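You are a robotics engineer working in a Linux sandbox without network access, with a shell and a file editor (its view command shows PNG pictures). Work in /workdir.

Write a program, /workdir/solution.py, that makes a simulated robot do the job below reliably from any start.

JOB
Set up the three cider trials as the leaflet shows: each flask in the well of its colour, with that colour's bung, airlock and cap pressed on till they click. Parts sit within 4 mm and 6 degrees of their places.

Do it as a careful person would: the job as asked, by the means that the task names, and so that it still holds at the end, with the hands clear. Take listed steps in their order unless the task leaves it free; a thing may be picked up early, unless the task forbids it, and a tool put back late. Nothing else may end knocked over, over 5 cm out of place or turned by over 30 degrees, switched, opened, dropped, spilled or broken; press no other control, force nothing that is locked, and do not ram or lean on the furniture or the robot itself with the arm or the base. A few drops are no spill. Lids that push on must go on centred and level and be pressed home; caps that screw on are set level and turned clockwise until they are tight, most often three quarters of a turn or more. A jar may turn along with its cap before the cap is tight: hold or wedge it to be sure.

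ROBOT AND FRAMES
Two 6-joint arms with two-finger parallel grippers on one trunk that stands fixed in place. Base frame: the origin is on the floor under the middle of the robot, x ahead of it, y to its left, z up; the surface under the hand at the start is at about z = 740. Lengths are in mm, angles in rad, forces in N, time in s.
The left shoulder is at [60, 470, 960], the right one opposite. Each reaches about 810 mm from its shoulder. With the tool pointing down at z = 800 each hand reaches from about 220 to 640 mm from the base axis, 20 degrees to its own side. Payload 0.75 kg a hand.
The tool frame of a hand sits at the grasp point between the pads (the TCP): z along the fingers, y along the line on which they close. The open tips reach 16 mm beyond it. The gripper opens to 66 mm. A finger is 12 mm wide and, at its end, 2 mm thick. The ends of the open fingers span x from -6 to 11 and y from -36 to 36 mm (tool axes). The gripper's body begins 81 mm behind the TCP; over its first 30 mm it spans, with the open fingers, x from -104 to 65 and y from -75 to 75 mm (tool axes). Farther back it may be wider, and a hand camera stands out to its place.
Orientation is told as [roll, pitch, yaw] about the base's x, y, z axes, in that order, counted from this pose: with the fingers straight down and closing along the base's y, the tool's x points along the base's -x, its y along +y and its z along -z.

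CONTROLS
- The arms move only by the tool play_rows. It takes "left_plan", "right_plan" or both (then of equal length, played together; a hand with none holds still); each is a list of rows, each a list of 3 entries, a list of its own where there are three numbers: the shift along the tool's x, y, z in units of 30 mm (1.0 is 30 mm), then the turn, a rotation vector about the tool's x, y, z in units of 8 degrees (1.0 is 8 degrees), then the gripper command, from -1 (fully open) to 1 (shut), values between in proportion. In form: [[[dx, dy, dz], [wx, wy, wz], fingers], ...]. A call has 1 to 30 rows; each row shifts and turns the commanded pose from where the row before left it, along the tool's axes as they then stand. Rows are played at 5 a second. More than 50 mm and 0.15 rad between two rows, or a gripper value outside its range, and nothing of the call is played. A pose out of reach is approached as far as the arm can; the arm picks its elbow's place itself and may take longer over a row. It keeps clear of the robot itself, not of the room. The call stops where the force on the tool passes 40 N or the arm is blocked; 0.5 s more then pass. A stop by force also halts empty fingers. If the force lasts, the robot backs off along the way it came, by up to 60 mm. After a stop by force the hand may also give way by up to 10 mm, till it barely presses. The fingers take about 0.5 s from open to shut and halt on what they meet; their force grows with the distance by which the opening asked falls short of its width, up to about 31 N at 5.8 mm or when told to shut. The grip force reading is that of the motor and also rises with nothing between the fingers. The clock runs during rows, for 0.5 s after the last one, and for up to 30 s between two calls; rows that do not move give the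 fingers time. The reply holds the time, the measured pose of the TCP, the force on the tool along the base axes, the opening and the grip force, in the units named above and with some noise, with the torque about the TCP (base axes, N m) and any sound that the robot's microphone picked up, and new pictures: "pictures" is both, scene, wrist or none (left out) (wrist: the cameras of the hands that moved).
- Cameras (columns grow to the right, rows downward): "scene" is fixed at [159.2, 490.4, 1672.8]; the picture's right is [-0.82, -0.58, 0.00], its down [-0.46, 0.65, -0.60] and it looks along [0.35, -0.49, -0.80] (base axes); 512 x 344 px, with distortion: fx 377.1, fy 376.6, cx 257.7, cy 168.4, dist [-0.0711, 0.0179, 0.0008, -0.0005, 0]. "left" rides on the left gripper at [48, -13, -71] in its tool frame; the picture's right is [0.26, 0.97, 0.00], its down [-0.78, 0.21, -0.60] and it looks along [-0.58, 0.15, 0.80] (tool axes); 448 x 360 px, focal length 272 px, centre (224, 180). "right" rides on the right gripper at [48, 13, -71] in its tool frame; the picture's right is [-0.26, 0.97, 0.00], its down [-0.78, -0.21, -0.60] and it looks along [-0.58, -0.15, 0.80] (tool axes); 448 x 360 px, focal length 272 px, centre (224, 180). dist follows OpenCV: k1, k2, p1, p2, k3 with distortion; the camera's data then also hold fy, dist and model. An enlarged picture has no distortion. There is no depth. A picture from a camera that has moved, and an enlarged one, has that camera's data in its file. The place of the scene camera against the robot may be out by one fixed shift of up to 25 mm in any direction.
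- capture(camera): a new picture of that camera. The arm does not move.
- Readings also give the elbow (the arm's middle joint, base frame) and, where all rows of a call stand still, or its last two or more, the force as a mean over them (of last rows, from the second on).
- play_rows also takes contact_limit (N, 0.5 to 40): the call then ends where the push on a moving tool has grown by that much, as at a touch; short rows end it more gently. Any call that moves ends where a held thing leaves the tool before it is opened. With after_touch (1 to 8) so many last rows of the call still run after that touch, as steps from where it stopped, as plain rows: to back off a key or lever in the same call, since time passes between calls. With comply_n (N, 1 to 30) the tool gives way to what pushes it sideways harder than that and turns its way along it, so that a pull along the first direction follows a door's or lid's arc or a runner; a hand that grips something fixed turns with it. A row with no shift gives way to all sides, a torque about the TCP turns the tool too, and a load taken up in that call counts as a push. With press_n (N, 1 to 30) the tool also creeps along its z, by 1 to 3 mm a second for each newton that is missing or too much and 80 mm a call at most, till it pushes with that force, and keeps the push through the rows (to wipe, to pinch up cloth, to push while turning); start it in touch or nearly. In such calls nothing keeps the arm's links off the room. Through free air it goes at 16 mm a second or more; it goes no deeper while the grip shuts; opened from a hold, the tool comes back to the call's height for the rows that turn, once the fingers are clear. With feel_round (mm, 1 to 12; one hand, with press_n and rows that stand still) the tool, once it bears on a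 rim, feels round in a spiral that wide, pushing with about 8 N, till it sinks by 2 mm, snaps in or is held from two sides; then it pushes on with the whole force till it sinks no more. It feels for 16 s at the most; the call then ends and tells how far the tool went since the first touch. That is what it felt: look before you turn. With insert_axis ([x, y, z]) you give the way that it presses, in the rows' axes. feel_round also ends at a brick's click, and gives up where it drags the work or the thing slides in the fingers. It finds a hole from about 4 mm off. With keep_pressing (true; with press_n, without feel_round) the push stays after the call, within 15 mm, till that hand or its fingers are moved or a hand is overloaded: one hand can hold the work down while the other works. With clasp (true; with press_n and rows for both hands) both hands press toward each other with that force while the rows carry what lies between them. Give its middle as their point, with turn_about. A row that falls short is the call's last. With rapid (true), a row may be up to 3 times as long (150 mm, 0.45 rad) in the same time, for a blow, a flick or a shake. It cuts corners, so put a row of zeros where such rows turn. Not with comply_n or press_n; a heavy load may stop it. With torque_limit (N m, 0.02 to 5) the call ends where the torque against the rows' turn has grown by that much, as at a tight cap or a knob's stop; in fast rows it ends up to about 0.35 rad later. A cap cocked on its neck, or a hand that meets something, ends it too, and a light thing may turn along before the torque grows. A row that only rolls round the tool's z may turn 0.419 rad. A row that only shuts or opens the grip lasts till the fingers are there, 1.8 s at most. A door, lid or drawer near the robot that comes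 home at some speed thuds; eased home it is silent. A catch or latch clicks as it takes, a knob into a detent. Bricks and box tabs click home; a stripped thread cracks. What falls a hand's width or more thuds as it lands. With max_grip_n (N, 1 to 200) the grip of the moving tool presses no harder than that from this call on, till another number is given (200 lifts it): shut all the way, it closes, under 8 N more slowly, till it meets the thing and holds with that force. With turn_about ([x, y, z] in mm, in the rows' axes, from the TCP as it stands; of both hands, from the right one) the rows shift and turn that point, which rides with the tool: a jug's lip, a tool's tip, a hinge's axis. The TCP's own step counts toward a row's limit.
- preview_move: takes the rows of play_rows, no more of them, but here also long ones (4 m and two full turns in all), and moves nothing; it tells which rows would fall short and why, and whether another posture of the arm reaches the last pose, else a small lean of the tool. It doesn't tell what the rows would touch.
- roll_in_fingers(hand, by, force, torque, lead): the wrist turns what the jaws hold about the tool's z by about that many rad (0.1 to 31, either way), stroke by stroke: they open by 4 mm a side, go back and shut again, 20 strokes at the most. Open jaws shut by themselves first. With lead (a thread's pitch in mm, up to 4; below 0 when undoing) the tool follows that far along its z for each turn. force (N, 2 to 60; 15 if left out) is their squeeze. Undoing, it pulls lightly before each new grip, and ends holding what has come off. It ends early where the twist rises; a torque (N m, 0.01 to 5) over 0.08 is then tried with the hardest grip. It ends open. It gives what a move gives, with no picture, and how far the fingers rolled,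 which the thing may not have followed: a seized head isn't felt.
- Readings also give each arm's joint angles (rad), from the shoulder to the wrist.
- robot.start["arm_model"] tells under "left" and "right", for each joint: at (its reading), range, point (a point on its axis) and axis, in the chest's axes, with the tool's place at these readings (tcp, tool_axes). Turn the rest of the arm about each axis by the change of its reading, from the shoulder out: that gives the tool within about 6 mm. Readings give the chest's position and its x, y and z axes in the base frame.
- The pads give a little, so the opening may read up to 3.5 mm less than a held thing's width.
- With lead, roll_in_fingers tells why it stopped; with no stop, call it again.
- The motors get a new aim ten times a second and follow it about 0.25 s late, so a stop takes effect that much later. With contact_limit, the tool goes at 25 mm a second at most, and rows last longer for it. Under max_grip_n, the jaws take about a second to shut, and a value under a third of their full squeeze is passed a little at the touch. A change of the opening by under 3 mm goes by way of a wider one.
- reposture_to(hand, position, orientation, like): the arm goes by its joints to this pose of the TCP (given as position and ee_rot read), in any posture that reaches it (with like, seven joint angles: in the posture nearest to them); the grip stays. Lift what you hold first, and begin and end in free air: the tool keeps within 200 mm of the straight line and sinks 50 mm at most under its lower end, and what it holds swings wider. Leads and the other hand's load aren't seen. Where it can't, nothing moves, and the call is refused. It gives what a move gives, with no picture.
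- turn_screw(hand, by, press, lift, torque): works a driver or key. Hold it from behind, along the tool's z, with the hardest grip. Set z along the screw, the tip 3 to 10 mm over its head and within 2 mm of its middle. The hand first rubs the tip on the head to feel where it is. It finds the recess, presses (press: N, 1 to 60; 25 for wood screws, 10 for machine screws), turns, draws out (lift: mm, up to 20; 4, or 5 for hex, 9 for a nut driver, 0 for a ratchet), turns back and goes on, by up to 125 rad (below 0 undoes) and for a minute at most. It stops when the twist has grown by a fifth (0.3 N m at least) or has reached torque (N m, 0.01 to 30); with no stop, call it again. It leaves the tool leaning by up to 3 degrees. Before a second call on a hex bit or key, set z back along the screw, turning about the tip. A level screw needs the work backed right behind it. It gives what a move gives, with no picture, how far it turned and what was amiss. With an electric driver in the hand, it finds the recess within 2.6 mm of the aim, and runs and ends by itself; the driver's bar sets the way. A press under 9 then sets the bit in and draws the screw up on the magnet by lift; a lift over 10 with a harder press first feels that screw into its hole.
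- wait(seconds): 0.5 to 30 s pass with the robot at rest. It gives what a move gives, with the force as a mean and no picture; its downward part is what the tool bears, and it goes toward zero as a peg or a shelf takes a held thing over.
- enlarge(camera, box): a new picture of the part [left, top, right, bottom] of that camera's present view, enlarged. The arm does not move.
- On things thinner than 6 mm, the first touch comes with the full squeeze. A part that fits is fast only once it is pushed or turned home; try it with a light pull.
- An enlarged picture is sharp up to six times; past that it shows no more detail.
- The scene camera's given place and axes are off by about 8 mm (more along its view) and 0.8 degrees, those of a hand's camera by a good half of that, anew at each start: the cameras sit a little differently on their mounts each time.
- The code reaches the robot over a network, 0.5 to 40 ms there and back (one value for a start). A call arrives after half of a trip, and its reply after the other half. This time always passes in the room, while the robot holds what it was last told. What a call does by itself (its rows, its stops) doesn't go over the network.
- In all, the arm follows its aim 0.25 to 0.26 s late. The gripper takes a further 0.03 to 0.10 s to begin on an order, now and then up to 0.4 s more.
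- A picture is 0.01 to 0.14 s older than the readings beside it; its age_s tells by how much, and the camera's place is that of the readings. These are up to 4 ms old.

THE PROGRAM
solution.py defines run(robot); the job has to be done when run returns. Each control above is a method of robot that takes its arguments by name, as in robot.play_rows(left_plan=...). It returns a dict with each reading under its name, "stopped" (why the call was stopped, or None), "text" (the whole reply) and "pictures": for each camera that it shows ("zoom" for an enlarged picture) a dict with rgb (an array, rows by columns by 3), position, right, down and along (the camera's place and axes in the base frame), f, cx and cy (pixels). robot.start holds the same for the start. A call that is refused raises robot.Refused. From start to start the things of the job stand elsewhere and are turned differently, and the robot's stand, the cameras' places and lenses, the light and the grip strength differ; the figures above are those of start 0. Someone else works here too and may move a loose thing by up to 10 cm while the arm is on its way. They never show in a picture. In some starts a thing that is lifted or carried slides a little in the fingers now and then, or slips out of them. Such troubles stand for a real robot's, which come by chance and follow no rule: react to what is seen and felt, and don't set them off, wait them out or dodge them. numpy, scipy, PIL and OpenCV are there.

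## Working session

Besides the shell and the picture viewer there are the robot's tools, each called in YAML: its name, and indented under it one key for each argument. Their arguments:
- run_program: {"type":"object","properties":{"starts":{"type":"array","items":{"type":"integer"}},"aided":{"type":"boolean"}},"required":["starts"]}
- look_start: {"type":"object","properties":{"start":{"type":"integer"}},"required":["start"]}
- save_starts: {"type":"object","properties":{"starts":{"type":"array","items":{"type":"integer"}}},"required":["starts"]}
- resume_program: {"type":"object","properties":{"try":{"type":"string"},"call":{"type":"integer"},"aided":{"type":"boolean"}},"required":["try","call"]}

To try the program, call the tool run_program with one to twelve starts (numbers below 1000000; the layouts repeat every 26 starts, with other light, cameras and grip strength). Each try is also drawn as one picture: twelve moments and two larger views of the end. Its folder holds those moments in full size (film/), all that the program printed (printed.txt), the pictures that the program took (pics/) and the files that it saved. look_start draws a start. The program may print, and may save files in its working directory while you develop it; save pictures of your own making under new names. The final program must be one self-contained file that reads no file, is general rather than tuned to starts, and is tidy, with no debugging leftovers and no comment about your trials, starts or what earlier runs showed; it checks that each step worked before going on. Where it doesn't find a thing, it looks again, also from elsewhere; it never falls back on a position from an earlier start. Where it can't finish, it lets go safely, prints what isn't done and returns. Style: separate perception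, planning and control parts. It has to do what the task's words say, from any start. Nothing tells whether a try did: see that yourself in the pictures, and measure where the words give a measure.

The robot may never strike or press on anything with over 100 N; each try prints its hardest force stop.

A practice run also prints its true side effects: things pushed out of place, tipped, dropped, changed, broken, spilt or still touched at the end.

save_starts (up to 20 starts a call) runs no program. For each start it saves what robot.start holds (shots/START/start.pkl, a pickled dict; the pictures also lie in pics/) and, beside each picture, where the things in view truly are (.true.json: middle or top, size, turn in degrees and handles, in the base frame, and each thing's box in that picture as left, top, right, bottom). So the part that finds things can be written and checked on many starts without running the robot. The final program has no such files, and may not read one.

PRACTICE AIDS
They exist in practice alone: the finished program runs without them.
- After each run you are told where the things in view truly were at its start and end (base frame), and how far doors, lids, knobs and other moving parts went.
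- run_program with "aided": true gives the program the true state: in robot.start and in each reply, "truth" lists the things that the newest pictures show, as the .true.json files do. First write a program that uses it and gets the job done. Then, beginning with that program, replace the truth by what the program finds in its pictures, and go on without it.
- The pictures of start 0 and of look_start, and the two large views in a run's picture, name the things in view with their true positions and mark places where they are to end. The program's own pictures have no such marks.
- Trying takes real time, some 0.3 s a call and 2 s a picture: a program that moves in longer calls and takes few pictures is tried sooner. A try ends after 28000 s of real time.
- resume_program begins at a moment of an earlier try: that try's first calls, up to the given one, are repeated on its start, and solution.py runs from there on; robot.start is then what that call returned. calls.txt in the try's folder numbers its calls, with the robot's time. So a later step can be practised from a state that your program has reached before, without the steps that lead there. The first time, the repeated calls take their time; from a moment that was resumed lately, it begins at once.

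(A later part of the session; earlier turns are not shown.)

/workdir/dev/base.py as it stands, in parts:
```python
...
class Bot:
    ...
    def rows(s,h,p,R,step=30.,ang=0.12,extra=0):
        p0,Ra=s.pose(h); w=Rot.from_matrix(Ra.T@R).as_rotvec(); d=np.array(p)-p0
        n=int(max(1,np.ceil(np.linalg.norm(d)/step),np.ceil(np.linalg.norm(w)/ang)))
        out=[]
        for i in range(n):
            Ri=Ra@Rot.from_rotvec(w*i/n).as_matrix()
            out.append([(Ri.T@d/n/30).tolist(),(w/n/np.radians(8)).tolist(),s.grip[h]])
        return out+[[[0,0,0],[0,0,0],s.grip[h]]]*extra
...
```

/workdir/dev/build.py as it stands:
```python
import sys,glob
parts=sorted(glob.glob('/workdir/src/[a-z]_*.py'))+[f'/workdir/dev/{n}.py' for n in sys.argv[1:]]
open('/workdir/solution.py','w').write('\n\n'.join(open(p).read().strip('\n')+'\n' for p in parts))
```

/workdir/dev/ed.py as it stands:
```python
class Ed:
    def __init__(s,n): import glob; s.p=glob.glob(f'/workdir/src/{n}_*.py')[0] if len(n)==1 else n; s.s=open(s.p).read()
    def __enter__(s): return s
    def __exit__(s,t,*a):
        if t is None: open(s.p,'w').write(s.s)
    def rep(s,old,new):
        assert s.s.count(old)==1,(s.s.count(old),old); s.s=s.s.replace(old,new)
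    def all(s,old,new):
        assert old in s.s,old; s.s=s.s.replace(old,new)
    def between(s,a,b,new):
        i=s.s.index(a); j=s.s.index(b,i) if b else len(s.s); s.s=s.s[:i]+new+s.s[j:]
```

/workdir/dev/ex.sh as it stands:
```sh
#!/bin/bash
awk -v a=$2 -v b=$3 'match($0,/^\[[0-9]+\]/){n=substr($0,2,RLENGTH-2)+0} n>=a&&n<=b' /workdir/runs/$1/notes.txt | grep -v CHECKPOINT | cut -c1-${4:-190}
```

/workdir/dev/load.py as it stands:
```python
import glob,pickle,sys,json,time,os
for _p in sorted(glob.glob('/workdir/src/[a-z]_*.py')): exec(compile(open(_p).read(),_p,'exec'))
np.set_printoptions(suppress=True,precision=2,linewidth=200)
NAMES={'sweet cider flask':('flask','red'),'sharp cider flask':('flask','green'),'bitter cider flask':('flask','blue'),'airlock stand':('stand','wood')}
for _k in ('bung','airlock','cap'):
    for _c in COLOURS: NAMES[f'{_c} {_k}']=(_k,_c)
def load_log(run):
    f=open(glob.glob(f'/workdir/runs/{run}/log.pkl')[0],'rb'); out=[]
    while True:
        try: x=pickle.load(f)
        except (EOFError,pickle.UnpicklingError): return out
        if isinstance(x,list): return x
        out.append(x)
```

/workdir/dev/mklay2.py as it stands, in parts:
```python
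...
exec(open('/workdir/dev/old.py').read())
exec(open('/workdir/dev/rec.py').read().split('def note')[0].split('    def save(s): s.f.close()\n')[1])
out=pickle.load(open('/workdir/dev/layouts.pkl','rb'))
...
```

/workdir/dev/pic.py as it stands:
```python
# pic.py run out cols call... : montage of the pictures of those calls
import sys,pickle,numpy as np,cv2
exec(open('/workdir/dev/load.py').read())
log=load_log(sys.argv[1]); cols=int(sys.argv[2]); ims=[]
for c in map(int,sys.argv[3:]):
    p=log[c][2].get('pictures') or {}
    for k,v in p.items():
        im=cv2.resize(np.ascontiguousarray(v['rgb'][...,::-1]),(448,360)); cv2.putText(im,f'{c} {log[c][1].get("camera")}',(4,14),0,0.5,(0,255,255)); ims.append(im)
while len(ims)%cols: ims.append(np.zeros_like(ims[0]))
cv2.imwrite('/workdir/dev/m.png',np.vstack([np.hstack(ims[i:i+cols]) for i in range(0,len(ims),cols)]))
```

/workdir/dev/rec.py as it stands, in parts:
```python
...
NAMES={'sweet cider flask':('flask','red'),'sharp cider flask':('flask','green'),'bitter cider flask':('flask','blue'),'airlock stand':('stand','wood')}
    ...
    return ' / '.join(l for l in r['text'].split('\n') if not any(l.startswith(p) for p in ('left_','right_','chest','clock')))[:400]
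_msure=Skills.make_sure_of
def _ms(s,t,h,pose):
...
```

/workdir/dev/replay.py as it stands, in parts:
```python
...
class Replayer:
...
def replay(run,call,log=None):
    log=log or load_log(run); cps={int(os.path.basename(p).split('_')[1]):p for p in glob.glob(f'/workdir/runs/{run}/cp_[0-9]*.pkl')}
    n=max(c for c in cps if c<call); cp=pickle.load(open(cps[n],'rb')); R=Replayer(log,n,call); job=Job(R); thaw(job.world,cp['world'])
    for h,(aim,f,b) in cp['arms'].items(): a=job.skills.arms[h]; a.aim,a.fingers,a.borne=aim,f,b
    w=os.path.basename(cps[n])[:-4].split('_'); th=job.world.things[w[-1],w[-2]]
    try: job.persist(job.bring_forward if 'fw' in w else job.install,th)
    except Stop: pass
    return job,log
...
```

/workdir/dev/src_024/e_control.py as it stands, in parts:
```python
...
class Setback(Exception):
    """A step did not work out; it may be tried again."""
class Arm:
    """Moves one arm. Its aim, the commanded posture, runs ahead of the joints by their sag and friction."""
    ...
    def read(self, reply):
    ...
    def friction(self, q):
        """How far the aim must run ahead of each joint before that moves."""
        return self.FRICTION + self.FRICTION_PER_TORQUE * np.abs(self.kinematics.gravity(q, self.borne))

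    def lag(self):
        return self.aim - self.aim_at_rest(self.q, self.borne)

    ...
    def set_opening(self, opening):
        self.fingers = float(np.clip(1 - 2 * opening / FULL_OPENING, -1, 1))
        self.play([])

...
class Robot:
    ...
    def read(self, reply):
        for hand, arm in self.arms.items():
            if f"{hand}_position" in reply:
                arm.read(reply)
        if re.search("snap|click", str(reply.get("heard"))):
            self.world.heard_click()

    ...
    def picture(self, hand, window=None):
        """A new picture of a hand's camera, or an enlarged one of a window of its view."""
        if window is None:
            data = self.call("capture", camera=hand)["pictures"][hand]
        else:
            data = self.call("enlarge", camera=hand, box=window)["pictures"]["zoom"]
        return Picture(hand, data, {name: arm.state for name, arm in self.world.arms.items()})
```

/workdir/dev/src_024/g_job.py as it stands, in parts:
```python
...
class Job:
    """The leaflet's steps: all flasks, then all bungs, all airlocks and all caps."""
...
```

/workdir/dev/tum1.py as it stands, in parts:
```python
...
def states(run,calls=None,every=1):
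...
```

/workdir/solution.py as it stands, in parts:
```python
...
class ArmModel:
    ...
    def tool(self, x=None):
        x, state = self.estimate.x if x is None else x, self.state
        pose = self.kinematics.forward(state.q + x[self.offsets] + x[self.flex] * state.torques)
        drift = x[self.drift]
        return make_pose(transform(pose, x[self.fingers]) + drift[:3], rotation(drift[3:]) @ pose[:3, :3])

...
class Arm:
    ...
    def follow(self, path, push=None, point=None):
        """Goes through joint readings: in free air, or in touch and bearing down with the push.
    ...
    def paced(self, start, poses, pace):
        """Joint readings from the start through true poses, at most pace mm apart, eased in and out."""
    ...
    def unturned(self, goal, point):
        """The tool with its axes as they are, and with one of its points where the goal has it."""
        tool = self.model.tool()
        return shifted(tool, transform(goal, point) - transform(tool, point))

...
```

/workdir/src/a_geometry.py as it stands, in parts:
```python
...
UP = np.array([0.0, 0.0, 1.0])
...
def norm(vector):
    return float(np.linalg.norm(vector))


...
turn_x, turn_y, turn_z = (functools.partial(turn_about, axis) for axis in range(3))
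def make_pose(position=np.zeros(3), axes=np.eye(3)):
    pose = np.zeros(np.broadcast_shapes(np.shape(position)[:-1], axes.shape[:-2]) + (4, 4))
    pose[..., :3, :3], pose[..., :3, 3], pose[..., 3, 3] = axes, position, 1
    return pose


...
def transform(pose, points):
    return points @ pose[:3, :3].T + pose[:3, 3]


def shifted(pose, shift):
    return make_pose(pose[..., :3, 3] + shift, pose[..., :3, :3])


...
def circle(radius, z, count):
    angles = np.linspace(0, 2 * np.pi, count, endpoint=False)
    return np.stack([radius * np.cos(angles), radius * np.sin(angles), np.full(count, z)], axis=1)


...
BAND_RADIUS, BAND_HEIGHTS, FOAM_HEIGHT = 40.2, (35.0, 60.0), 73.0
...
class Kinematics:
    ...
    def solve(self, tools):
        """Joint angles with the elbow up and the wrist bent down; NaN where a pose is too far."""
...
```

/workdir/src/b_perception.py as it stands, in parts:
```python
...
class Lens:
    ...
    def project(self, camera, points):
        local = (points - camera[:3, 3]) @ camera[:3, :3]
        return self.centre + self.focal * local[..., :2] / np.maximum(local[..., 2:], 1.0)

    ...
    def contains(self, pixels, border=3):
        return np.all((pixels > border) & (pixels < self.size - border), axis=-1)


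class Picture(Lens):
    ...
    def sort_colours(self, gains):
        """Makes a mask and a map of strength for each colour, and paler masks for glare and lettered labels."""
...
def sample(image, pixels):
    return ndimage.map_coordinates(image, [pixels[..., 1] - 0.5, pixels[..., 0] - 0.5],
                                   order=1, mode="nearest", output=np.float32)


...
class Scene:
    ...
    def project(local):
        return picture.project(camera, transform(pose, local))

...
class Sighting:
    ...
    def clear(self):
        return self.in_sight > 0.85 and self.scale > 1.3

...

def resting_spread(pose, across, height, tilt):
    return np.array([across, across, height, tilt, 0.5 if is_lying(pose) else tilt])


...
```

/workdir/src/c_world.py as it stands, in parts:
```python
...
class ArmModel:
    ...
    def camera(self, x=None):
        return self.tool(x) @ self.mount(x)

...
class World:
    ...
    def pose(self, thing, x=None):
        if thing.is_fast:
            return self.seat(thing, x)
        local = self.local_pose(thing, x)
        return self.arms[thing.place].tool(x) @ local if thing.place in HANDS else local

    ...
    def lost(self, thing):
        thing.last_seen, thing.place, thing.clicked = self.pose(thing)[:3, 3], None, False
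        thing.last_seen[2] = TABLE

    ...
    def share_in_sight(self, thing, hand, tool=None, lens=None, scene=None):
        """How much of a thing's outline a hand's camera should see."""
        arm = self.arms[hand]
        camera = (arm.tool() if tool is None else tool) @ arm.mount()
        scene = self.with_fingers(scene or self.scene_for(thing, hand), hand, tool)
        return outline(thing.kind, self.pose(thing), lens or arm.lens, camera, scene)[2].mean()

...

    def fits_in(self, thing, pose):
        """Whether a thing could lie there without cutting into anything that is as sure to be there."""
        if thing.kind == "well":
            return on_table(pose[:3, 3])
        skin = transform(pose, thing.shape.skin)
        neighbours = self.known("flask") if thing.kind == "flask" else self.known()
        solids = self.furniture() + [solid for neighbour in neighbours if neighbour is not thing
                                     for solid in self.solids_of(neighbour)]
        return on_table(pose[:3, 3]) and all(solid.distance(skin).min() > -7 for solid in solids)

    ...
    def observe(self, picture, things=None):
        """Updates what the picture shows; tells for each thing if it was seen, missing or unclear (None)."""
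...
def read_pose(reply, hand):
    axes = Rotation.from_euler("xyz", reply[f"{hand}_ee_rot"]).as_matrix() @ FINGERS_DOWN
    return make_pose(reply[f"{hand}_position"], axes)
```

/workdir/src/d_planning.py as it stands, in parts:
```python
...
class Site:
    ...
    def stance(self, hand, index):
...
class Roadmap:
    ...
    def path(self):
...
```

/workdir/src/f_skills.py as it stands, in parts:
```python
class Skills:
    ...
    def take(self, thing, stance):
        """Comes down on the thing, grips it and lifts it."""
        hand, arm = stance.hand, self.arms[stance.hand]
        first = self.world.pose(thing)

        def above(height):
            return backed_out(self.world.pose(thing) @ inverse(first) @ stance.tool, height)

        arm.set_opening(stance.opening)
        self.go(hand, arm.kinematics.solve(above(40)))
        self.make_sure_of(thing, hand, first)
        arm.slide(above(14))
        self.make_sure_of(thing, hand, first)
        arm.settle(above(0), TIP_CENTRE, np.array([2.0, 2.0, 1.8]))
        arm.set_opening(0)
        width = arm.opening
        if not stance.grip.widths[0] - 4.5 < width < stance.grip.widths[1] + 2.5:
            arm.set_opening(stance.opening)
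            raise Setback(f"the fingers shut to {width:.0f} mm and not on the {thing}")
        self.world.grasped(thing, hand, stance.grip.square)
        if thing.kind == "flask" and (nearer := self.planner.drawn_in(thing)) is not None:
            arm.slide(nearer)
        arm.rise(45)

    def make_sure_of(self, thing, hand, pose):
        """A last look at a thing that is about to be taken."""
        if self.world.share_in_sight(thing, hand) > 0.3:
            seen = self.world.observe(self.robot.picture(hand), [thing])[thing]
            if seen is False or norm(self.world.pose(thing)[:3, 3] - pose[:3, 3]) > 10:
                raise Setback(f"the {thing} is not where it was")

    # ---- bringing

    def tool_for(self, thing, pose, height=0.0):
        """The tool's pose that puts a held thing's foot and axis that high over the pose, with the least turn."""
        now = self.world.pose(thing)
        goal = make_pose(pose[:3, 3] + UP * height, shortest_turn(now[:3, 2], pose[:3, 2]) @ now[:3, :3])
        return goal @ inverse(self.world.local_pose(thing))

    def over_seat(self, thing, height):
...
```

```bash
cd /workdir; grep -H "fingers shut\|not where" runs/02[234]*/notes.txt | grep -v END | cut -c1-150; grep -H -B1 flaskpic runs/024_start{27,44,63}/notes.txt | grep flaskpic | head -24 | cut -c6-60 | paste - - - -
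```

```text
runs/022_start10/notes.txt:[519] SETBACK in take: the blue cap is not where it was
runs/022_start10/notes.txt:[528] SETBACK in take: the blue cap is not where it was
runs/022_start10/notes.txt:[537] SETBACK in take: the blue cap is not where it was
runs/022_start10/notes.txt:[546] SETBACK in take: the blue cap is not where it was
runs/022_start10/notes.txt:[555] SETBACK in take: the blue cap is not where it was
runs/022_start10/notes.txt:[564] SETBACK in take: the blue cap is not where it was
runs/022_start10/notes.txt:[573] SETBACK in take: the blue cap is not where it was
runs/022_start6/notes.txt:[460] SETBACK in take: the green cap is not where it was
runs/022_start6/notes.txt:[466] SETBACK in take: the green cap is not where it was
runs/022_start6/notes.txt:[472] SETBACK in take: the green cap is not where it was
runs/022_start6/notes.txt:[478] SETBACK in take: the green cap is not where it was
runs/022_start6/notes.txt:[484] SETBACK in take: the green cap is not where it was
runs/022_start6/notes.txt:[490] SETBACK in take: the green cap is not where it was
runs/023_start38/notes.txt:[122] SETBACK in take: the fingers shut to 0 mm and not on the green flask
runs/023_start41/notes.txt:[148] SETBACK in take: the fingers shut to 0 mm and not on the red flask
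runs/024_start42/notes.txt:[52] SETBACK in take: the blue cap is not where it was
runs/024_start44/notes.txt:[132] SETBACK in take: the fingers shut to 0 mm and not on the red flask
024_start27/notes.txt:[75] flaskpic green flask	024_start27/notes.txt:[77] flaskpic green flask	024_start27/notes.txt:[110] flaskpic red flask	024_start27/notes.txt:[112] flaskpic red flask
024_start27/notes.txt:[130] flaskpic red flask	024_start27/notes.txt:[132] flaskpic red flask	024_start27/notes.txt:[162] flaskpic blue flask	024_start27/notes.txt:[164] flaskpic blue flask
024_start44/notes.txt:[74] flaskpic green flask	024_start44/notes.txt:[76] flaskpic green flask	024_start44/notes.txt:[107] flaskpic red flask	024_start44/notes.txt:[109] flaskpic red flask
024_start44/notes.txt:[127] flaskpic red flask	024_start44/notes.txt:[129] flaskpic red flask	024_start44/notes.txt:[144] flaskpic red flask	024_start44/notes.txt:[146] flaskpic red flask
024_start44/notes.txt:[197] flaskpic blue flask	024_start44/notes.txt:[199] flaskpic blue flask	024_start63/notes.txt:[76] flaskpic green flask	024_start63/notes.txt:[78] flaskpic green flask
024_start63/notes.txt:[110] flaskpic red flask	024_start63/notes.txt:[112] flaskpic red flask	024_start63/notes.txt:[129] flaskpic red flask	024_start63/notes.txt:[131] flaskpic red flask
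```

```bash
cd /workdir; python dev/pic.py 024_start44 4 74 76 107 109 127 129 197 199; cp dev/m.png dev/m0.png; python dev/pic.py 024_start27 4 75 110 130 162; cp dev/m.png dev/m1.png; python dev/pic.py 024_start63 4 76 110 129 131; python -c "
import cv2,numpy as np
a=np.vstack([cv2.imread(f'/workdir/dev/{n}.png') for n in ('m0','m1','m')]); cv2.imwrite('/workdir/dev/m.png',cv2.resize(a,None,fx=0.8,fy=0.8,interpolation=cv2.INTER_AREA))"
```

```text
(no output)
```

View /workdir/dev/m.png

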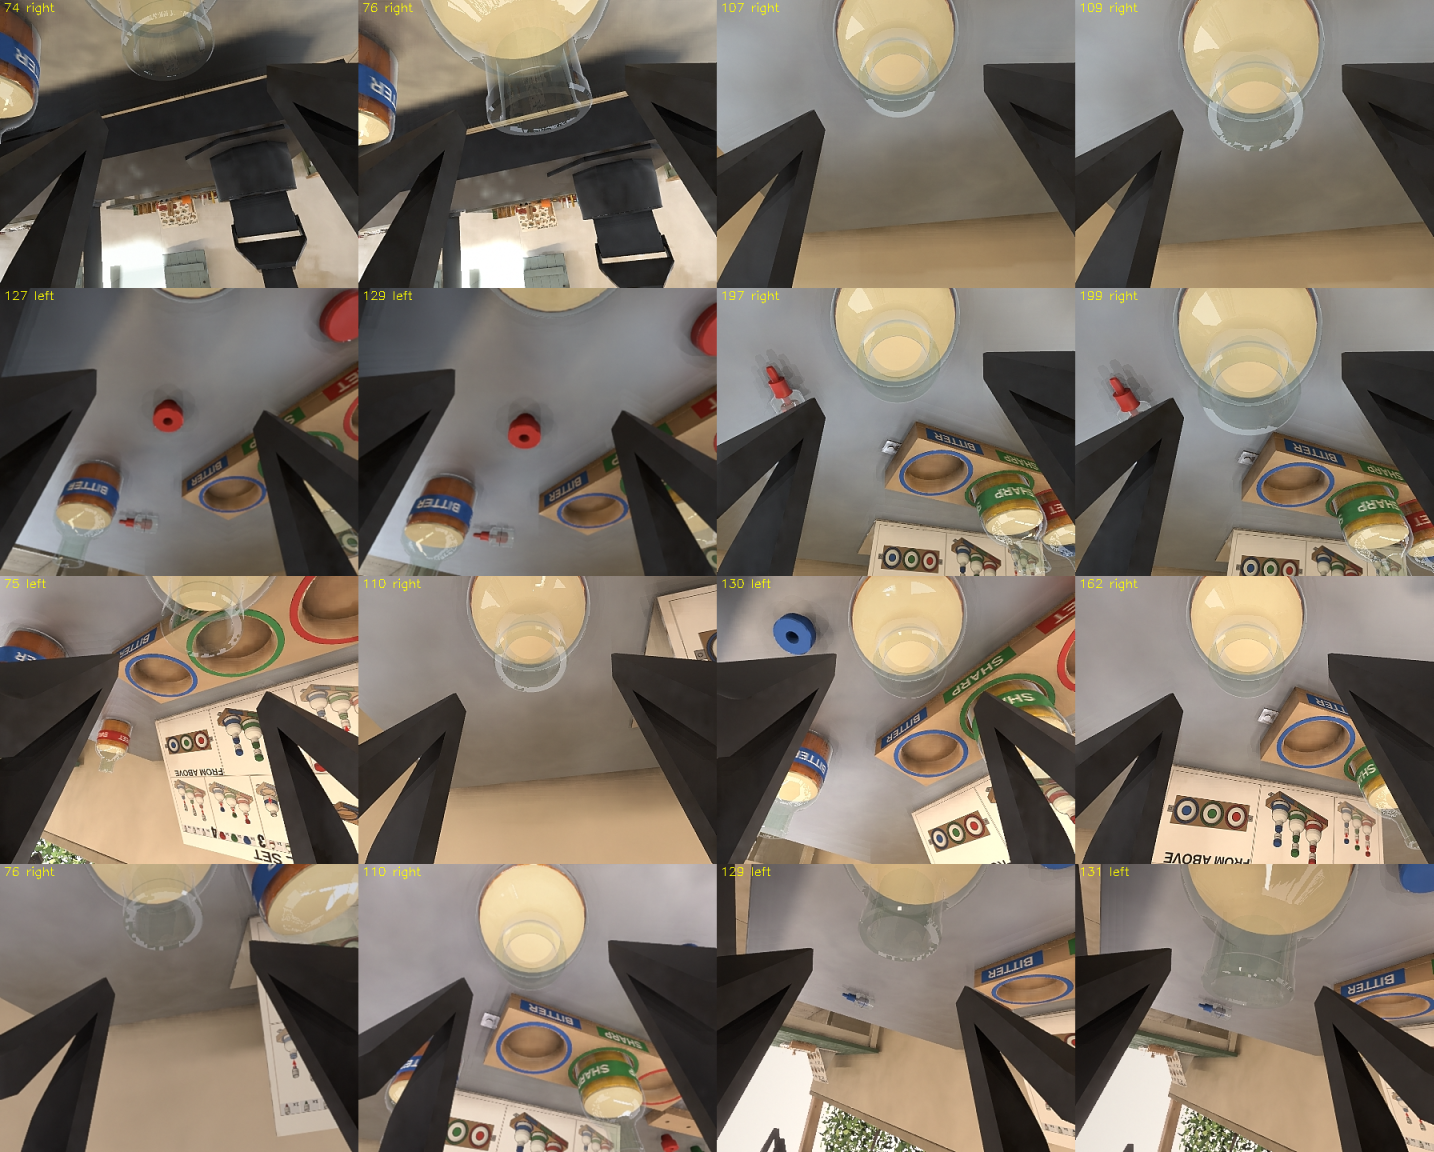

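```bash
cd /workdir; python - <<'EOF'
exec(open('/workdir/dev/ed.py').read())
with Ed('b') as e:
    e.rep('''def resting_spread''','''def foam_is_elsewhere(pose, picture, camera):
    """Whether a picture from close above a flask in that pose lacks the rim of its foam."""
    inner, outer = (picture.project(camera, transform(pose, circle(radius, FOAM_HEIGHT, 72))) for radius in (27, 46))
    framed = picture.contains(inner) & picture.contains(outer)
    if framed.sum() < 8:
        return False
    inner, outer = inner[framed], outer[framed]
    within, without = (np.column_stack([sample(plane, ring) for plane in cv2.split(picture.rgb)])
                       for ring in (inner, outer))
    differs = np.linalg.norm(without - np.median(within, axis=0), axis=1) > 30
    SHARE.append(np.mean((sample(picture.masks["foam"], inner) > 0.5) & differs))
    return np.mean((sample(picture.masks["foam"], inner) > 0.5) & differs) < 0.5


SHARE = []


def resting_spread''')
EOF
cat > dev/fo1.py <<'EOF'
import sys; sys.argv=sys.argv[:1]
exec(open('/workdir/dev/tum1.py').read())
rng=np.random.default_rng(0); res={15:[],25:[],50:[]}
for d in sorted(glob.glob('/workdir/runs/024_*')):
    run=os.path.basename(d); hits={int(c):col for c,col in re.findall(r'\[(\d+)\] flaskpic (\w+) flask',open(d+'/notes.txt').read())}
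    if not hits: continue
    out=[]
    for c,job,pic,truth,r in states(run,set(hits)):
        name=[n for n,k in NAMES.items() if k==('flask',hits[c])][0]; P=make_pose(np.array(truth[name]['centre'])-65*UP); cam=job.world.arms[pic.hand].camera()
        SHARE.clear(); foam_is_elsewhere(P,pic,cam); out.append(f'{c}:{SHARE[0]:.2f}' if SHARE else f'{c}:-')
        for dd in res:
            for a in rng.uniform(0,7,8): res[dd].append(foam_is_elsewhere(shifted(P,turn_z(a)[:,0]*dd),pic,cam))
    print(run,' '.join(out))
print({k:np.mean(v) for k,v in res.items()})
EOF
OMP_NUM_THREADS=1 python dev/fo1.py
```

```text
024_start27 75:0.90 77:1.00 110:1.00 112:0.94 130:0.98 132:0.95 162:1.00 164:0.98
024_start28 77:0.77 79:0.71 91:0.96 93:0.88 128:0.97 130:0.95 163:0.84 165:0.77 177:0.97 179:1.00
024_start42 138:0.92 140:0.89 173:1.00 175:1.00 208:0.83 210:0.88
024_start44 74:0.92 76:1.00 107:0.98 109:0.96 127:- 129:- 144:1.00 146:0.98 197:1.00 199:0.98
024_start45 35:1.00 37:1.00 68:1.00 70:0.98 88:1.00 90:1.00 121:0.93 123:0.92
024_start48 111:0.68 113:0.93 143:1.00 145:0.97 180:0.80 182:0.76
024_start50 112:0.88 114:0.94 144:1.00 146:0.93 178:0.98 180:0.97
024_start51 55:1.00 57:1.00 89:1.00 91:0.96 108:0.97 110:1.00 142:0.98 144:0.98
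024_start52 113:1.00 115:1.00 147:1.00 149:1.00 167:1.00 169:1.00 200:1.00 202:0.98
024_start61 138:- 140:1.00 170:1.00 172:1.00 190:1.00 192:1.00 225:1.00 227:1.00
024_start63 76:1.00 78:1.00 110:1.00 112:1.00 129:1.00 131:1.00 162:0.76 164:0.89
{15: np.float64(0.5523255813953488), 25: np.float64(0.8037790697674418), 50: np.float64(0.7819767441860465)}
```

```bash
cd /workdir; python - <<'EOF'
exec(open('/workdir/dev/ed.py').read())
with Ed('b') as e:
    e.between('''    SHARE.append(''','def resting_spread','''    return np.mean((sample(picture.masks["foam"], inner) > 0.5) & differs) < 0.45


''')
with Ed('c') as e:
    e.rep('''    def fits_in(self''','''    def has_left(self, flask, picture):
        """Whether a picture from close above shows that a flask is no longer in its place."""
        arm = self.arms[picture.hand]
        picture.sort_colours(arm.gains)
        return foam_is_elsewhere(self.pose(flask), picture, arm.camera())

    def fits_in(self''')
with Ed('f') as e:
    e.between('''        """A last look at a thing that is about to be taken."""''','''    # ---- bringing''','''        """A last look at a thing that is about to be taken; someone may have moved it."""
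        if thing.kind == "flask":
            moved = self.world.has_left(thing, self.robot.picture(hand))
            if moved:
                self.world.lost(thing)
        elif self.world.share_in_sight(thing, hand) > 0.3:
            seen = self.world.observe(self.robot.picture(hand), [thing])[thing]
            moved = seen is False or norm(self.world.pose(thing)[:3, 3] - pose[:3, 3]) > 10
        else:
            moved = False
        if moved:
            raise Setback(f"the {thing} is not where it was")

''')
    e.rep('''            arm.set_opening(stance.opening)
            raise Setback(f"the fingers''','''            arm.set_opening(stance.opening)
            self.world.lost(thing)
            raise Setback(f"the fingers''')
with Ed('/workdir/dev/rec.py') as e:
    e.between('_msure=Skills','','')
EOF
dev/ex.sh 024_start63 412 424 230; echo; dev/ex.sh 024_start61 100 110 230; echo; dev/ex.sh 024_start48 328 338 230; echo; dev/ex.sh 024_start51 255 282 230
```

```text
[412] travel right n=1 to [306. -32. 977.] z [ 0.51  0.   -0.86] off [ 0.96 -3.18 -0.75] [ 0.04 -0.59  0.3 ]
[413] around right gw+ rw+ bw+ gf+ rf+ bf+ gb+ bb+ gc+ ws+
[414] close right green cap=True | green bung=True  green cap: est-true [-0.61 -3.72  0.47] tilt est 3.8 true 6 over seat [-3.38  2.96 31.34] true rel [-4.  3. 67.] est rel [-3.86  3.35 67.32]
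[415] slide left off [ 1.28 -0.19 -2.27] [ 0.25  0.45 -0.24] F [-5.2  6.3 -0.9] push None
[416] close right green cap=True | green bung=True  green cap: est-true [-0.54 -4.03  0.33] tilt est 0.4 true 2 over seat [ 1.37 -0.02 17.19] true rel [ 1.  0. 53.] est rel [ 1.22  0.04 53.19]
[417] settle left miss [1.12 0.84 0.87] F [1.3 0.1 0.6] bend 0.72
[418] settle left miss [-1.25 -1.29  0.76] F [ 0.6 -0.4  1.5] bend 0.72
[419] settle left miss [ 0.34  0.99 -4.64] F [-2.5  2.8 -0.6] bend 0.72
[420] settle left miss [0.6  1.57 5.03] F [0.7 0.1 1.6] bend 0.72
[420] SETBACK in put_home: the left hand does not get where it is sent
[421] slide left off [-1.58 -2.53 -2.66] [0.14 0.1  0.09] F [-0.5  0.7 -1.4] push None
=== install green cap t=1204s
set_down green cap at [270. 150. 740.]
[422] travel right n=2 to [ 332. -500. 1057.] z [-0. -0. -1.] off [ 1.86  0.42 -2.91] [-0.24  0.26 -0.06]
[424] travel left n=2 to [277. 147. 799.] z [-0.61  0.5  -0.62] off [ 3.6  -0.56 -0.43] [-0.18 -0.3  -0.04]

[100] travel left n=2 to [624.  65. 795.] z [ 0.49 -0.48 -0.73] off [ 0.93 -2.12  1.52] [-0.17 -0.18 -0.22]
[102] slide left off [ 1.49  3.06 -1.51] [0.14 0.17 0.28] F [-6.   3.4  1.5] push None
[104] settle left miss [-2.25 -2.3   2.46] F [-7.3  4.1  4.3] bend 0.51
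[105] settle left miss [ 1.88 -1.33  3.13] F [-6.3  3.8  6.3] bend 0.49
[106] settle left miss [0.94 0.25 3.59] F [-8.5  5.3  7.2] bend 0.52
[107] settle left miss [1.73 0.51 4.27] F [-9.4  5.7 10.8] bend 0.53
[107] SETBACK in take: the left hand does not get where it is sent
[108] slide left off [ -1.56   1.39 -12.64] [ 0.92  0.2  -0.68] F [ 7.1 -3.5 -2.4] push None
[109] slide left off [-1.11  1.25 -2.55] [ 0.3   0.67 -0.02] F [ 4.1 -2.9 -3.2] push None
[110] open left 66 -> 65.4
=== forward blue airlock t=475s

[328] travel right n=3 to [ 544. -208.  958.] z [-0.13  0.23 -0.96] off [0.1  1.9  2.79] [ 0.4   0.03 -0.21]
[329] around right gw+ gf+ rf+ gb+ rb+ bb+ ga+ ra+ rc+ bc+
[330] close right green airlock=True | green bung=True  green airlock: est-true [-0.96  2.37  0.51] tilt est 0.5 true 0 over seat [ 0.93  0.59 30.61] true rel [ 1.  0. 68.] est rel [ 1.17  0.32 68.61]
[331] slide left off [ 0.6   0.35 -0.15] [ 0.05 -0.2   0.11] F [ 5.3 -7.5  0.5] push None
[332] close right green airlock=True | green bung=True  green airlock: est-true [-0.38  2.37  0.28] tilt est 0.3 true 0 over seat [ 0.9   0.39 23.38] true rel [ 0.  0. 61.] est rel [ 0.74  0.33 61.38]
[333] settle left miss [-1.33  0.46  1.14] F [0.6 0.1 1.3] bend 0.74
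[334] settle left miss [-0.58  0.42 -4.66] F [-1.   3.8  1. ] bend 0.73
[335] settle left miss [ 0.97 -1.3   5.34] F [ 1.8 -0.2  1.7] bend 0.71
[335] SETBACK in put_home: the left hand does not get where it is sent
[336] slide left off [-0.17 -0.39 -4.81] [0.38 0.   0.01] F [ 0.5 -0.2 -3.1] push None
=== install green airlock t=1055s
set_down green airlock at [ 320. -180.  756.]
[338] travel left n=1 to [ 322. -125.  802.] z [ 0.   -0.65 -0.76] off [ 1.51 -3.57  5.12] [-0.84 -0.23  0.04]

[255] travel right n=4 to [263. -25. 910.] z [ 0.49 -0.12 -0.86] off [ 2.33 -1.75  2.34] [ 0.41 -0.53  0.36]
[256] around right gw+ rw+ bw- gf+ rf+ bf+ gb+ bb+ bc+
[257] close right blue bung=True | blue flask=True  blue bung: est-true [-7.06  0.21  0.44] tilt est 0.1 true 0 over seat [-0.78 -0.7  34.93] true rel [ -1.  -1. 101.] est rel [ -0.88  -0.66 100.93]
[258] slide left off [-0.37  0.06 -3.01] [ 0.17 -0.05 -0.19] F [ 3.1 -2.8  0. ] push None
[259] close right blue bung=True | blue flask=True  blue bung: est-true [-7.4   0.55  0.09] tilt est 0.2 true 0 over seat [-0.09 -0.32 19.58] true rel [ 0. -1. 86.] est rel [-0.24 -0.25 85.58]
[260] settle left miss [-1.01  0.13  2.05] F [-2.6  3.5 -0.1] bend 0.52
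[261] settle left miss [ 0.45  0.41 -1.19] F [-3.9  3.2  0.9] bend 0.51
[262] slide left off [ 2.52 -1.27  4.5 ] F [ 1.7 -0.9  0.6] push 0
[263] slide left off [ 2.27 -0.8  19.66] F [-5.7  7.5 -0.7] push 0
[264] slide left off [ 0.21  0.15 -5.72] [ 0.42  0.29 -0.03] F [ 6.2 -7.9 -0.9] push 2
[265] relax left F [-2.1  2.9 -0.1]
press blue bung False [-0.64  1.37 10.15]
[266] slide left off [-0.46 -0.58  0.17] [-0.16  0.23 -0.1 ] F [ 0.1 -0.2 -2.3] push None
[267] slide left off [ 0.96 -0.29  3.62] [-0.03 -0.35  0.01] F [ 6.4 -7.2 -0.2] push None
[268] travel right n=1 to [262. -24. 906.] z [ 0.48 -0.13 -0.87] off [ 0.62 -0.29 -0.42] [-0.4   0.11  0.21]
[269] around right gw+ rw+ bw- gf+ rf+ bf+ gb+ bb+ bc+
[270] close right blue bung=True | blue flask=True  blue bung: est-true [-4.62 -0.61  0.21] tilt est 0.5 true 0 over seat [ 2.34 -0.61 34.71] true rel [  0.  -1. 101.] est rel [  2.22  -0.71 100.7 ]
[271] travel right n=4 to [ 434. -254.  932.] z [ 0.07  0.25 -0.97] off [ 0.69  1.12 -0.04] [ 0.17  0.03 -0.3 ]
[272] around right bw+ gf+ rf+ bf+ gb+ rb+ bb+ bc+
[273] close right blue bung=True | blue flask=True  blue bung: est-true [-7.65  0.52  0.5 ] tilt est 0.6 true 0 over seat [-0.49 -0.13 35.84] true rel [  0.  -1. 102.] est rel [ -0.76  -0.15 101.84]
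[274] slide left off [ 0.05  1.03 -4.93] [ 0.1  -0.05 -0.2 ] F [ 3.9 -4.9  0. ] push None
[275] close right blue bung=True | blue flask=True  blue bung: est-true [-6.84  0.66 -0.1 ] tilt est 0.4 true 0 over seat [ 0.41  0.9  17.23] true rel [ 0.  0. 84.] est rel [ 0.16  0.98 83.23]
[276] settle left miss [ 0.6  -1.53  7.72] F [ 0.5 -1.1  2.2] bend 0.53
[277] settle left miss [-0.39  1.01 -0.72] F [ 0.4 -1.   1. ] bend 0.58
[278] settle left miss [-1.33  0.87 -4.83] F [-1.9  3.   1. ] bend 0.57
[279] settle left miss [ 2.42 -0.19  3.03] F [-0.5  0.7  1.1] bend 0.53
[279] SETBACK in put_home: the left hand does not get where it is sent
[280] slide left off [1.95 0.78 3.76] [-0.08 -0.3   0.6 ] F [-1.3  2.7 -2. ] push None
=== install blue bung t=708s
set_down blue bung at [ 300. -210.  740.]
[281] travel left n=2 to [ 296. -210.  812.] z [ 0.23 -0.66 -0.71] off [-3.09 -1.1  -2.32] [-0.09  0.41 -0.48]
[282] close left blue bung=True  blue bung: est-true [-7.17  2.71 -0.47] tilt est 0.6 true 1 over seat [-190.11 -102.13  -90.14] true rel [-190. -105.  -23.] est rel [-190.18 -101.94  -24.14]
```

```bash
cd /workdir; dev/ex.sh 024_start52 416 421 130; echo; dev/ex.sh 024_start44 160 166 130; echo; dev/ex.sh 024_start44 476 482 130; echo; dev/ex.sh 024_start48 469 475 130; python - <<'EOF'
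exec(open('/workdir/dev/replay.py').read())
log=load_log('024_start51'); job=Job(Replayer(log,0,10**6)); K=job.world.arms['left'].kinematics
for c in range(258,266):
    n,k,r=log[c]
    if 'left_position' not in r or n!='play_rows': continue
    q=K.solve(read_pose(r,'left')); T=read_pose(r,'left'); rows=np.array([x[0] for x in k['left_plan']])*30@T[:3,:3].T
    print(c,r['left_position'],(q*1000).round(),r['left_force'],'cmd',rows.sum(0),len(rows),r['clock'],[l for l in r['text'].split('\n') if not l.startswith(('left_','right_','chest','clock'))])
EOF
```

```text
[416] close left blue airlock=True | blue bung=True  blue airlock: est-true [-3.89  5.95  2.7 ] tilt est 0.5 true 0 over seat [-0.
[417] settle right miss [-0.26 -0.46 -0.2 ] F [ 0.5 -0.4  1.5] bend 1.45
[418] slide right off [2.75 1.08 6.07] F [-2.2 -1.5  5.6] push 0
[419] slide right off [3.55 1.49 7.98] F [-1.2 -0.7  6.8] push 0
[420] slide right off [1.91 0.36 7.02] [ 0.31 -0.84  0.26] F [-1.9 -2.6 10.7] push 2
[421] relax right F [-1.6 -1.7  1.9]
press blue airlock False [ 2.5   0.14 15.45]

[160] settle left miss [-0.25  0.94 -1.03] F [-2.2  2.3 -4.1] bend 0.70
[161] slide left off [ 1.94 -1.19  1.71] F [ 0.9  0.5 -3.6] push 0
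[162] slide left off [ 2.92 -2.16 14.4 ] F [-6.1  5.7 -5.5] push 0
[163] slide left off [ 3.33 -3.05 17.09] F [-6.4  5.3 -6.4] push 0
[164] slide left off [ 2.77 -2.09 14.99] F [-6.6  3.9 -7. ] push 0
[165] relax left F [-0.4  0.1 -4.1]
[166] close right red flask=True | red well=True  red flask: est-true [ 2.55 -1.74 -0.36] tilt est 1.1 true 1 over seat [ 2.47 -1.
press red flask False [ 2.47 -1.13 42.97]

[476] slide left off [0.25 0.26 0.79] [0.08 0.13 0.48] F [ 6.2 -3.8  0.9] push None
[477] close right red cap=True | red bung=True  red cap: est-true [ 3.77 -0.67  0.36] tilt est 0.3 true 1 over seat [ 0.23  0.26 2
[478] settle left miss [-0.3  -0.67  0.21] F [ 5.8 -4.8  1.7] bend 0.60
[479] slide left off [ 0.07 -0.98  3.78] F [ 5.4 -4.5  2.2] push 0
[480] slide left off [ 0.34 -1.08  7.9 ] F [ 4.5 -4.2  4.1] push 0
[481] slide left off [ 0.84 -1.21  7.99] [-0.59 -0.98 -0.16] F [ 1.1 -1.  14.6] push 2
[482] relax left F [-2.8  1.1 -1.3]
press red cap False [ 0.67 -0.92 11.18]

[469] close right green cap=True | green bung=True  green cap: est-true [ 0.32  4.95 -1.19] tilt est 0.8 true 4 over seat [ 0.22  
[470] settle left miss [ 0.66 -0.37  2.52] F [0.3 1.  1.5] bend 0.72
[471] settle left miss [-0.12 -1.07  0.43] F [ 1.2 -0.8  2. ] bend 0.73
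[472] slide left off [-0.14 -1.93  4.  ] F [-0.5 -1.9  3.9] push 0
[473] slide left off [-0.04 -1.93  7.9 ] F [-0.2 -0.7  3.8] push 0
[474] slide left off [-0.61 -1.26  5.97] [-0.16 -0.4   0.15] F [-3.6  5.1  4.7] push 2
[475] relax left F [-1.4  0.2  0.4]
press green cap False [-0.57 -2.17  9.32]
258 [494.8, -102.6, 924.3] [-911.  947.  696.  -54.  713.   22.] [3.1, -2.8, 0.0] cmd [  4.56   4.69 -16.26] 3 389.3 ["left joints allow a turn about the tool's z of: [2.967, -2.967]"]
260 [494.0, -102.0, 924.3] [-912.  939.  711.  -51.  703.   11.] [-2.6, 3.5, -0.1] cmd [ 0.07  0.45 -3.13] 6 391.4 ["left joints allow a turn about the tool's z of: [2.967, -2.967]"]
261 [495.5, -101.7, 921.1] [-910.  945.  710.  -54.  699.   15.] [-3.9, 3.2, 0.9] cmd [ 1.05 -0.09 -2.01] 6 393.1 ["left joints allow a turn about the tool's z of: [2.967, -2.967]"]
262 [497.4, -103.1, 917.6] [-910.  955.  707.  -50.  683.   15.] [1.7, -0.9, 0.6] cmd [-3.67 -2.94 -8.04] 2 394.0 ["left joints allow a turn about the tool's z of: [2.967, -2.967]"]
263 [496.9, -103.3, 929.4] [-911.  961.  649.  -44.  749.    6.] [-5.7, 7.5, -0.7] cmd [ 0.16 -3.07 19.45] 2 395.0 ["left joints allow a turn about the tool's z of: [2.967, -2.967]"]
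264 [494.8, -102.2, 915.7] [-914.  959.  697.  -40.  711.    2.] [6.2, -7.9, -0.9] cmd [-2.33  2.11  2.42] 2 395.9 ["left joints allow a turn about the tool's z of: [2.967, -2.967]"]
265 [494.2, -101.6, 915.6] [-913.  958.  697.  -43.  717.    5.] [-2.1, 2.9, -0.1] cmd [ 3.45  0.53 -6.1 ] 2 396.8 ["left joints allow a turn about the tool's z of: [2.967, -2.967]"]
```

```bash
cd /workdir; cat > /tmp/t.py <<'EOF'
import os; os.environ['SRC']='dev/src_024'
exec(open('/workdir/dev/replay.py').read())
f0=Arm.follow; p0=Arm.play
def f(s,path,push=None,point=None):
    if s.robot.robot.i>=LO:
        print('call',s.robot.robot.i+1,'dq',((path[-1]-s.q)*1e3).round(),'lag',(s.lag()*1e3).round(),'fric',(s.friction(s.q)*1e3).round(),'borne',s.borne)
        q0,a0=s.q.copy(),s.aim.copy(); f0(s,path,push,point); print('   daim',((s.aim-a0)*1e3).round(),'moved',((s.q-q0)*1e3).round(),'lag after',(s.lag()*1e3).round())
    else: f0(s,path,push,point)
Arm.follow=f
LO=259; replay('024_start51',266)
EOF
python /tmp/t.py
```

```text
call 260 dq [ 0. -0.  7. -0. -7.  1.] lag [ 4. 14.  6. -1. -1.  4.] fric [ 5. 16.  6.  1.  2.  4.] borne 0.02
   daim [ -1.  -6.  16.   3.  -9. -11.] moved [ -1.  -8.  16.   3.  -9. -11.] lag after [ 4. 16.  6. -1. -1.  4.]
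call 261 dq [ 1.  6. -4. -1. -1.  2.] lag [ 4. 16.  6. -1. -1.  4.] fric [ 5. 16.  6.  1.  2.  4.] borne 0.02
   daim [ 2.  6. -1. -3. -5.  4.] moved [ 2.  6. -1. -3. -5.  4.] lag after [ 4. 16.  6. -1. -1.  4.]
call 262 dq [ -1.   6.  16.   1. -22.  -2.] lag [ 4. 16.  6. -1. -1.  4.] fric [ 5. 16.  6.  1.  2.  4.] borne 0.02
   daim [ -8.   5.  17.   8. -22. -11.] moved [  0.  10.  -3.   4. -16.  -0.] lag after [-4. 12. 25.  3. -8. -7.]
call 263 dq [ -2. -10.  46.   3. -36.  -4.] lag [-4. 12. 25.  3. -8. -7.] fric [ 5. 16.  6.  1.  2.  4.] borne 0.02
   daim [ -3.   7. -78.   7.  71.  -9.] moved [ -1.   6. -58.   7.  66. -10.] lag after [-5. 12.  6.  3. -3. -7.]
call 264 dq [ -3. -13.  54.   4. -43.  -4.] lag [-5. 12.  6.  3. -3. -7.] fric [ 5. 16.  6.  1.  2.  4.] borne 0.02
   daim [ -2. -32.  59.   3. -37.  -2.] moved [ -2.  -3.  48.   3. -38.  -3.] lag after [ -5. -24.  12.   2.  -7.  -5.]
call 266 dq [  0.  -8. -48.  -0.  57.   1.] lag [-0.  1. -0.  2. -6. -3.] fric [ 5. 16.  6.  1.  2.  4.] borne 0.0
```

```bash
cd /workdir; cat dev/sst.py | head -30; python dev/sst.py 024; python - <<'EOF'
import re,glob,numpy as np
np.set_printoptions(suppress=True,precision=2,linewidth=200)
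V=lambda s:np.array(s.split(),float)
R=[]
for p in sorted(glob.glob('/workdir/runs/02[46]_*/notes.txt')):
    L=[l for l in open(p) if 'heard' not in l]
    for i,l in enumerate(L[:-3]):
        m=re.match(r'\[(\d+)\] settle \w+ miss \[(.*?)\].* bend (\S+)',l); n=re.match(r'\[\d+\] slide \w+ off \[(.*?)\] F .* push 0',L[i+1])
        if m and n:
            res=next(x for x in L[i:] if x.startswith('press') or 'SETBACK' in x).split(); 
            R.append((p[14:25],int(m[1]),res[2],res[3],float(m[3]),V(m[2]),V(n[1])))
for k in ('flask','bung','airlock','cap'):
    r=[x for x in R if x[2]==k]; d=np.array([np.linalg.norm(x[6][:2]) for x in r]); z=np.array([x[6][2] for x in r]); b=np.array([x[4] for x in r])
    print(k,len(r),'lateral after first step',np.percentile(d,[50,75,90,100]),'z off',np.percentile(z,[0,25,50,75,100]),'bend',np.percentile(b,[0,25,50,75,100]),'fail',sum(x[3]!='True' for x in r))
for lo,hi in((0,.6),(.6,.75),(.75,1),(1,3)):
    r=[x for x in R if lo<=x[4]<hi]; print(lo,hi,len(r),np.percentile([np.linalg.norm(x[6][:2]) for x in r],[50,90]),sum(x[3]!='True' for x in r))
EOF
```

```text
import re,sys,glob,numpy as np
from collections import defaultdict
for pre in sys.argv[1:]:
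    S=defaultdict(list); P=defaultdict(list)
    for f in sorted(glob.glob(f'/workdir/runs/{pre}_start*/notes.txt')):
        cur=[];ctx='';first=False
        for l in open(f):
            m=re.match(r'\[(\d+)\] settle \w+ miss \[(.*?)\].*bend (\S+)',l)
            if m: cur.append(np.array(m[2].split(),float)); first=True; continue
            if cur: S[ctx].append(cur); cur=[]
            m=re.match(r'\[(\d+)\] slide \w+ off \[(.*?)\].*push 0$',l)
            if m and first: P[ctx].append(np.hypot(*np.array(m[2].split(),float)[:2])); first=False
            m=re.match(r'(take|put_home) \w+ (\w+)',l)
            if m: ctx=m[1]+(' flask' if m[2]=='flask' else ' part')
    for k,v in sorted(S.items()):
        print(pre,k,len(v),'attempts',np.bincount([len(c) for c in v])[1:],' '.join(f'#{i+1} med {np.median(x):.1f} p90 {np.percentile(x,90):.1f}' for i in range(4) if (x:=[np.linalg.norm(c[i]) for c in v if len(c)>i])), ('| press side med %.1f p90 %.1f'%(np.median(P[k]),np.percentile(P[k],90)) if P[k] else ''))
024 put_home flask 34 attempts [11 14  6  3] #1 med 1.8 p90 3.3 #2 med 1.2 p90 1.9 #3 med 1.0 p90 1.6 #4 med 1.2 p90 2.4 | press side med 0.6 p90 1.3
024 put_home part 104 attempts [41 34 20  9] #1 med 1.8 p90 3.7 #2 med 1.3 p90 2.8 #3 med 1.3 p90 3.6 #4 med 2.8 p90 4.2 | press side med 0.7 p90 1.8
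024 take flask 43 attempts [39  4] #1 med 1.2 p90 1.8 #2 med 1.7 p90 1.8 
024 take part 134 attempts [99 25  4  6] #1 med 1.5 p90 2.8 #2 med 1.1 p90 3.2 #3 med 2.2 p90 3.7 #4 med 3.1 p90 4.3 
flask 37 lateral after first step [0.65 1.2  1.65 2.28] z off [-1.41 -0.39  0.    0.7   1.81] bend [0.7  0.81 0.92 1.11 1.51] fail 1
bung 36 lateral after first step [0.71 1.23 1.78 2.82] z off [-3.8  -0.44  0.17  1.55 10.52] bend [0.34 0.56 0.63 0.96 1.45] fail 1
airlock 36 lateral after first step [0.75 1.14 1.75 2.95] z off [-4.42  0.37  0.71  2.16  6.07] bend [0.38 0.7  1.16 1.47 1.81] fail 1
cap 37 lateral after first step [0.62 0.98 1.68 2.3 ] z off [-5.31  0.04  0.88  1.85  7.  ] bend [0.33 0.53 0.6  0.73 1.27] fail 2
0 0.6 35 [0.64 1.69] 1
0.6 0.75 32 [0.95 1.82] 3
0.75 1 31 [0.65 1.66] 0
1 3 48 [0.6  1.31] 1
```

```bash
cd /workdir; python - <<'EOF'
exec(open('/workdir/dev/ed.py').read())
with Ed('e') as e:
    e.between('''        for attempt in range(4):''','''        if norm(miss / tolerance) > 2.5:''','''        held_up = []
        for allowance in (1, 1, 1, 1.2, 1.5, 2):
            end, path = self.unturned(goal, point), [self.q]
            for share in (1, 1, 0.6, 0.25, 0):
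                path += self.paced(path[-1], [shifted(end, share * run_in)], pace=12)
            self.follow(path[1:], point=point)
            miss = transform(goal, point) - transform(self.model.tool(), point)
            held_up.append(miss[2] < -3)
            if norm(miss / tolerance) < allowance or sum(held_up[-2:]) == 2:
                break
''')
EOF
python dev/build.py rec full; python -c "import ast;ast.parse(open('/workdir/solution.py').read())"; rm -rf dev/src_027; cp -r src dev/src_027; df -h /workdir | tail -1
```

```text
/dev/vda        252G  6.4G   75G   8% /
```

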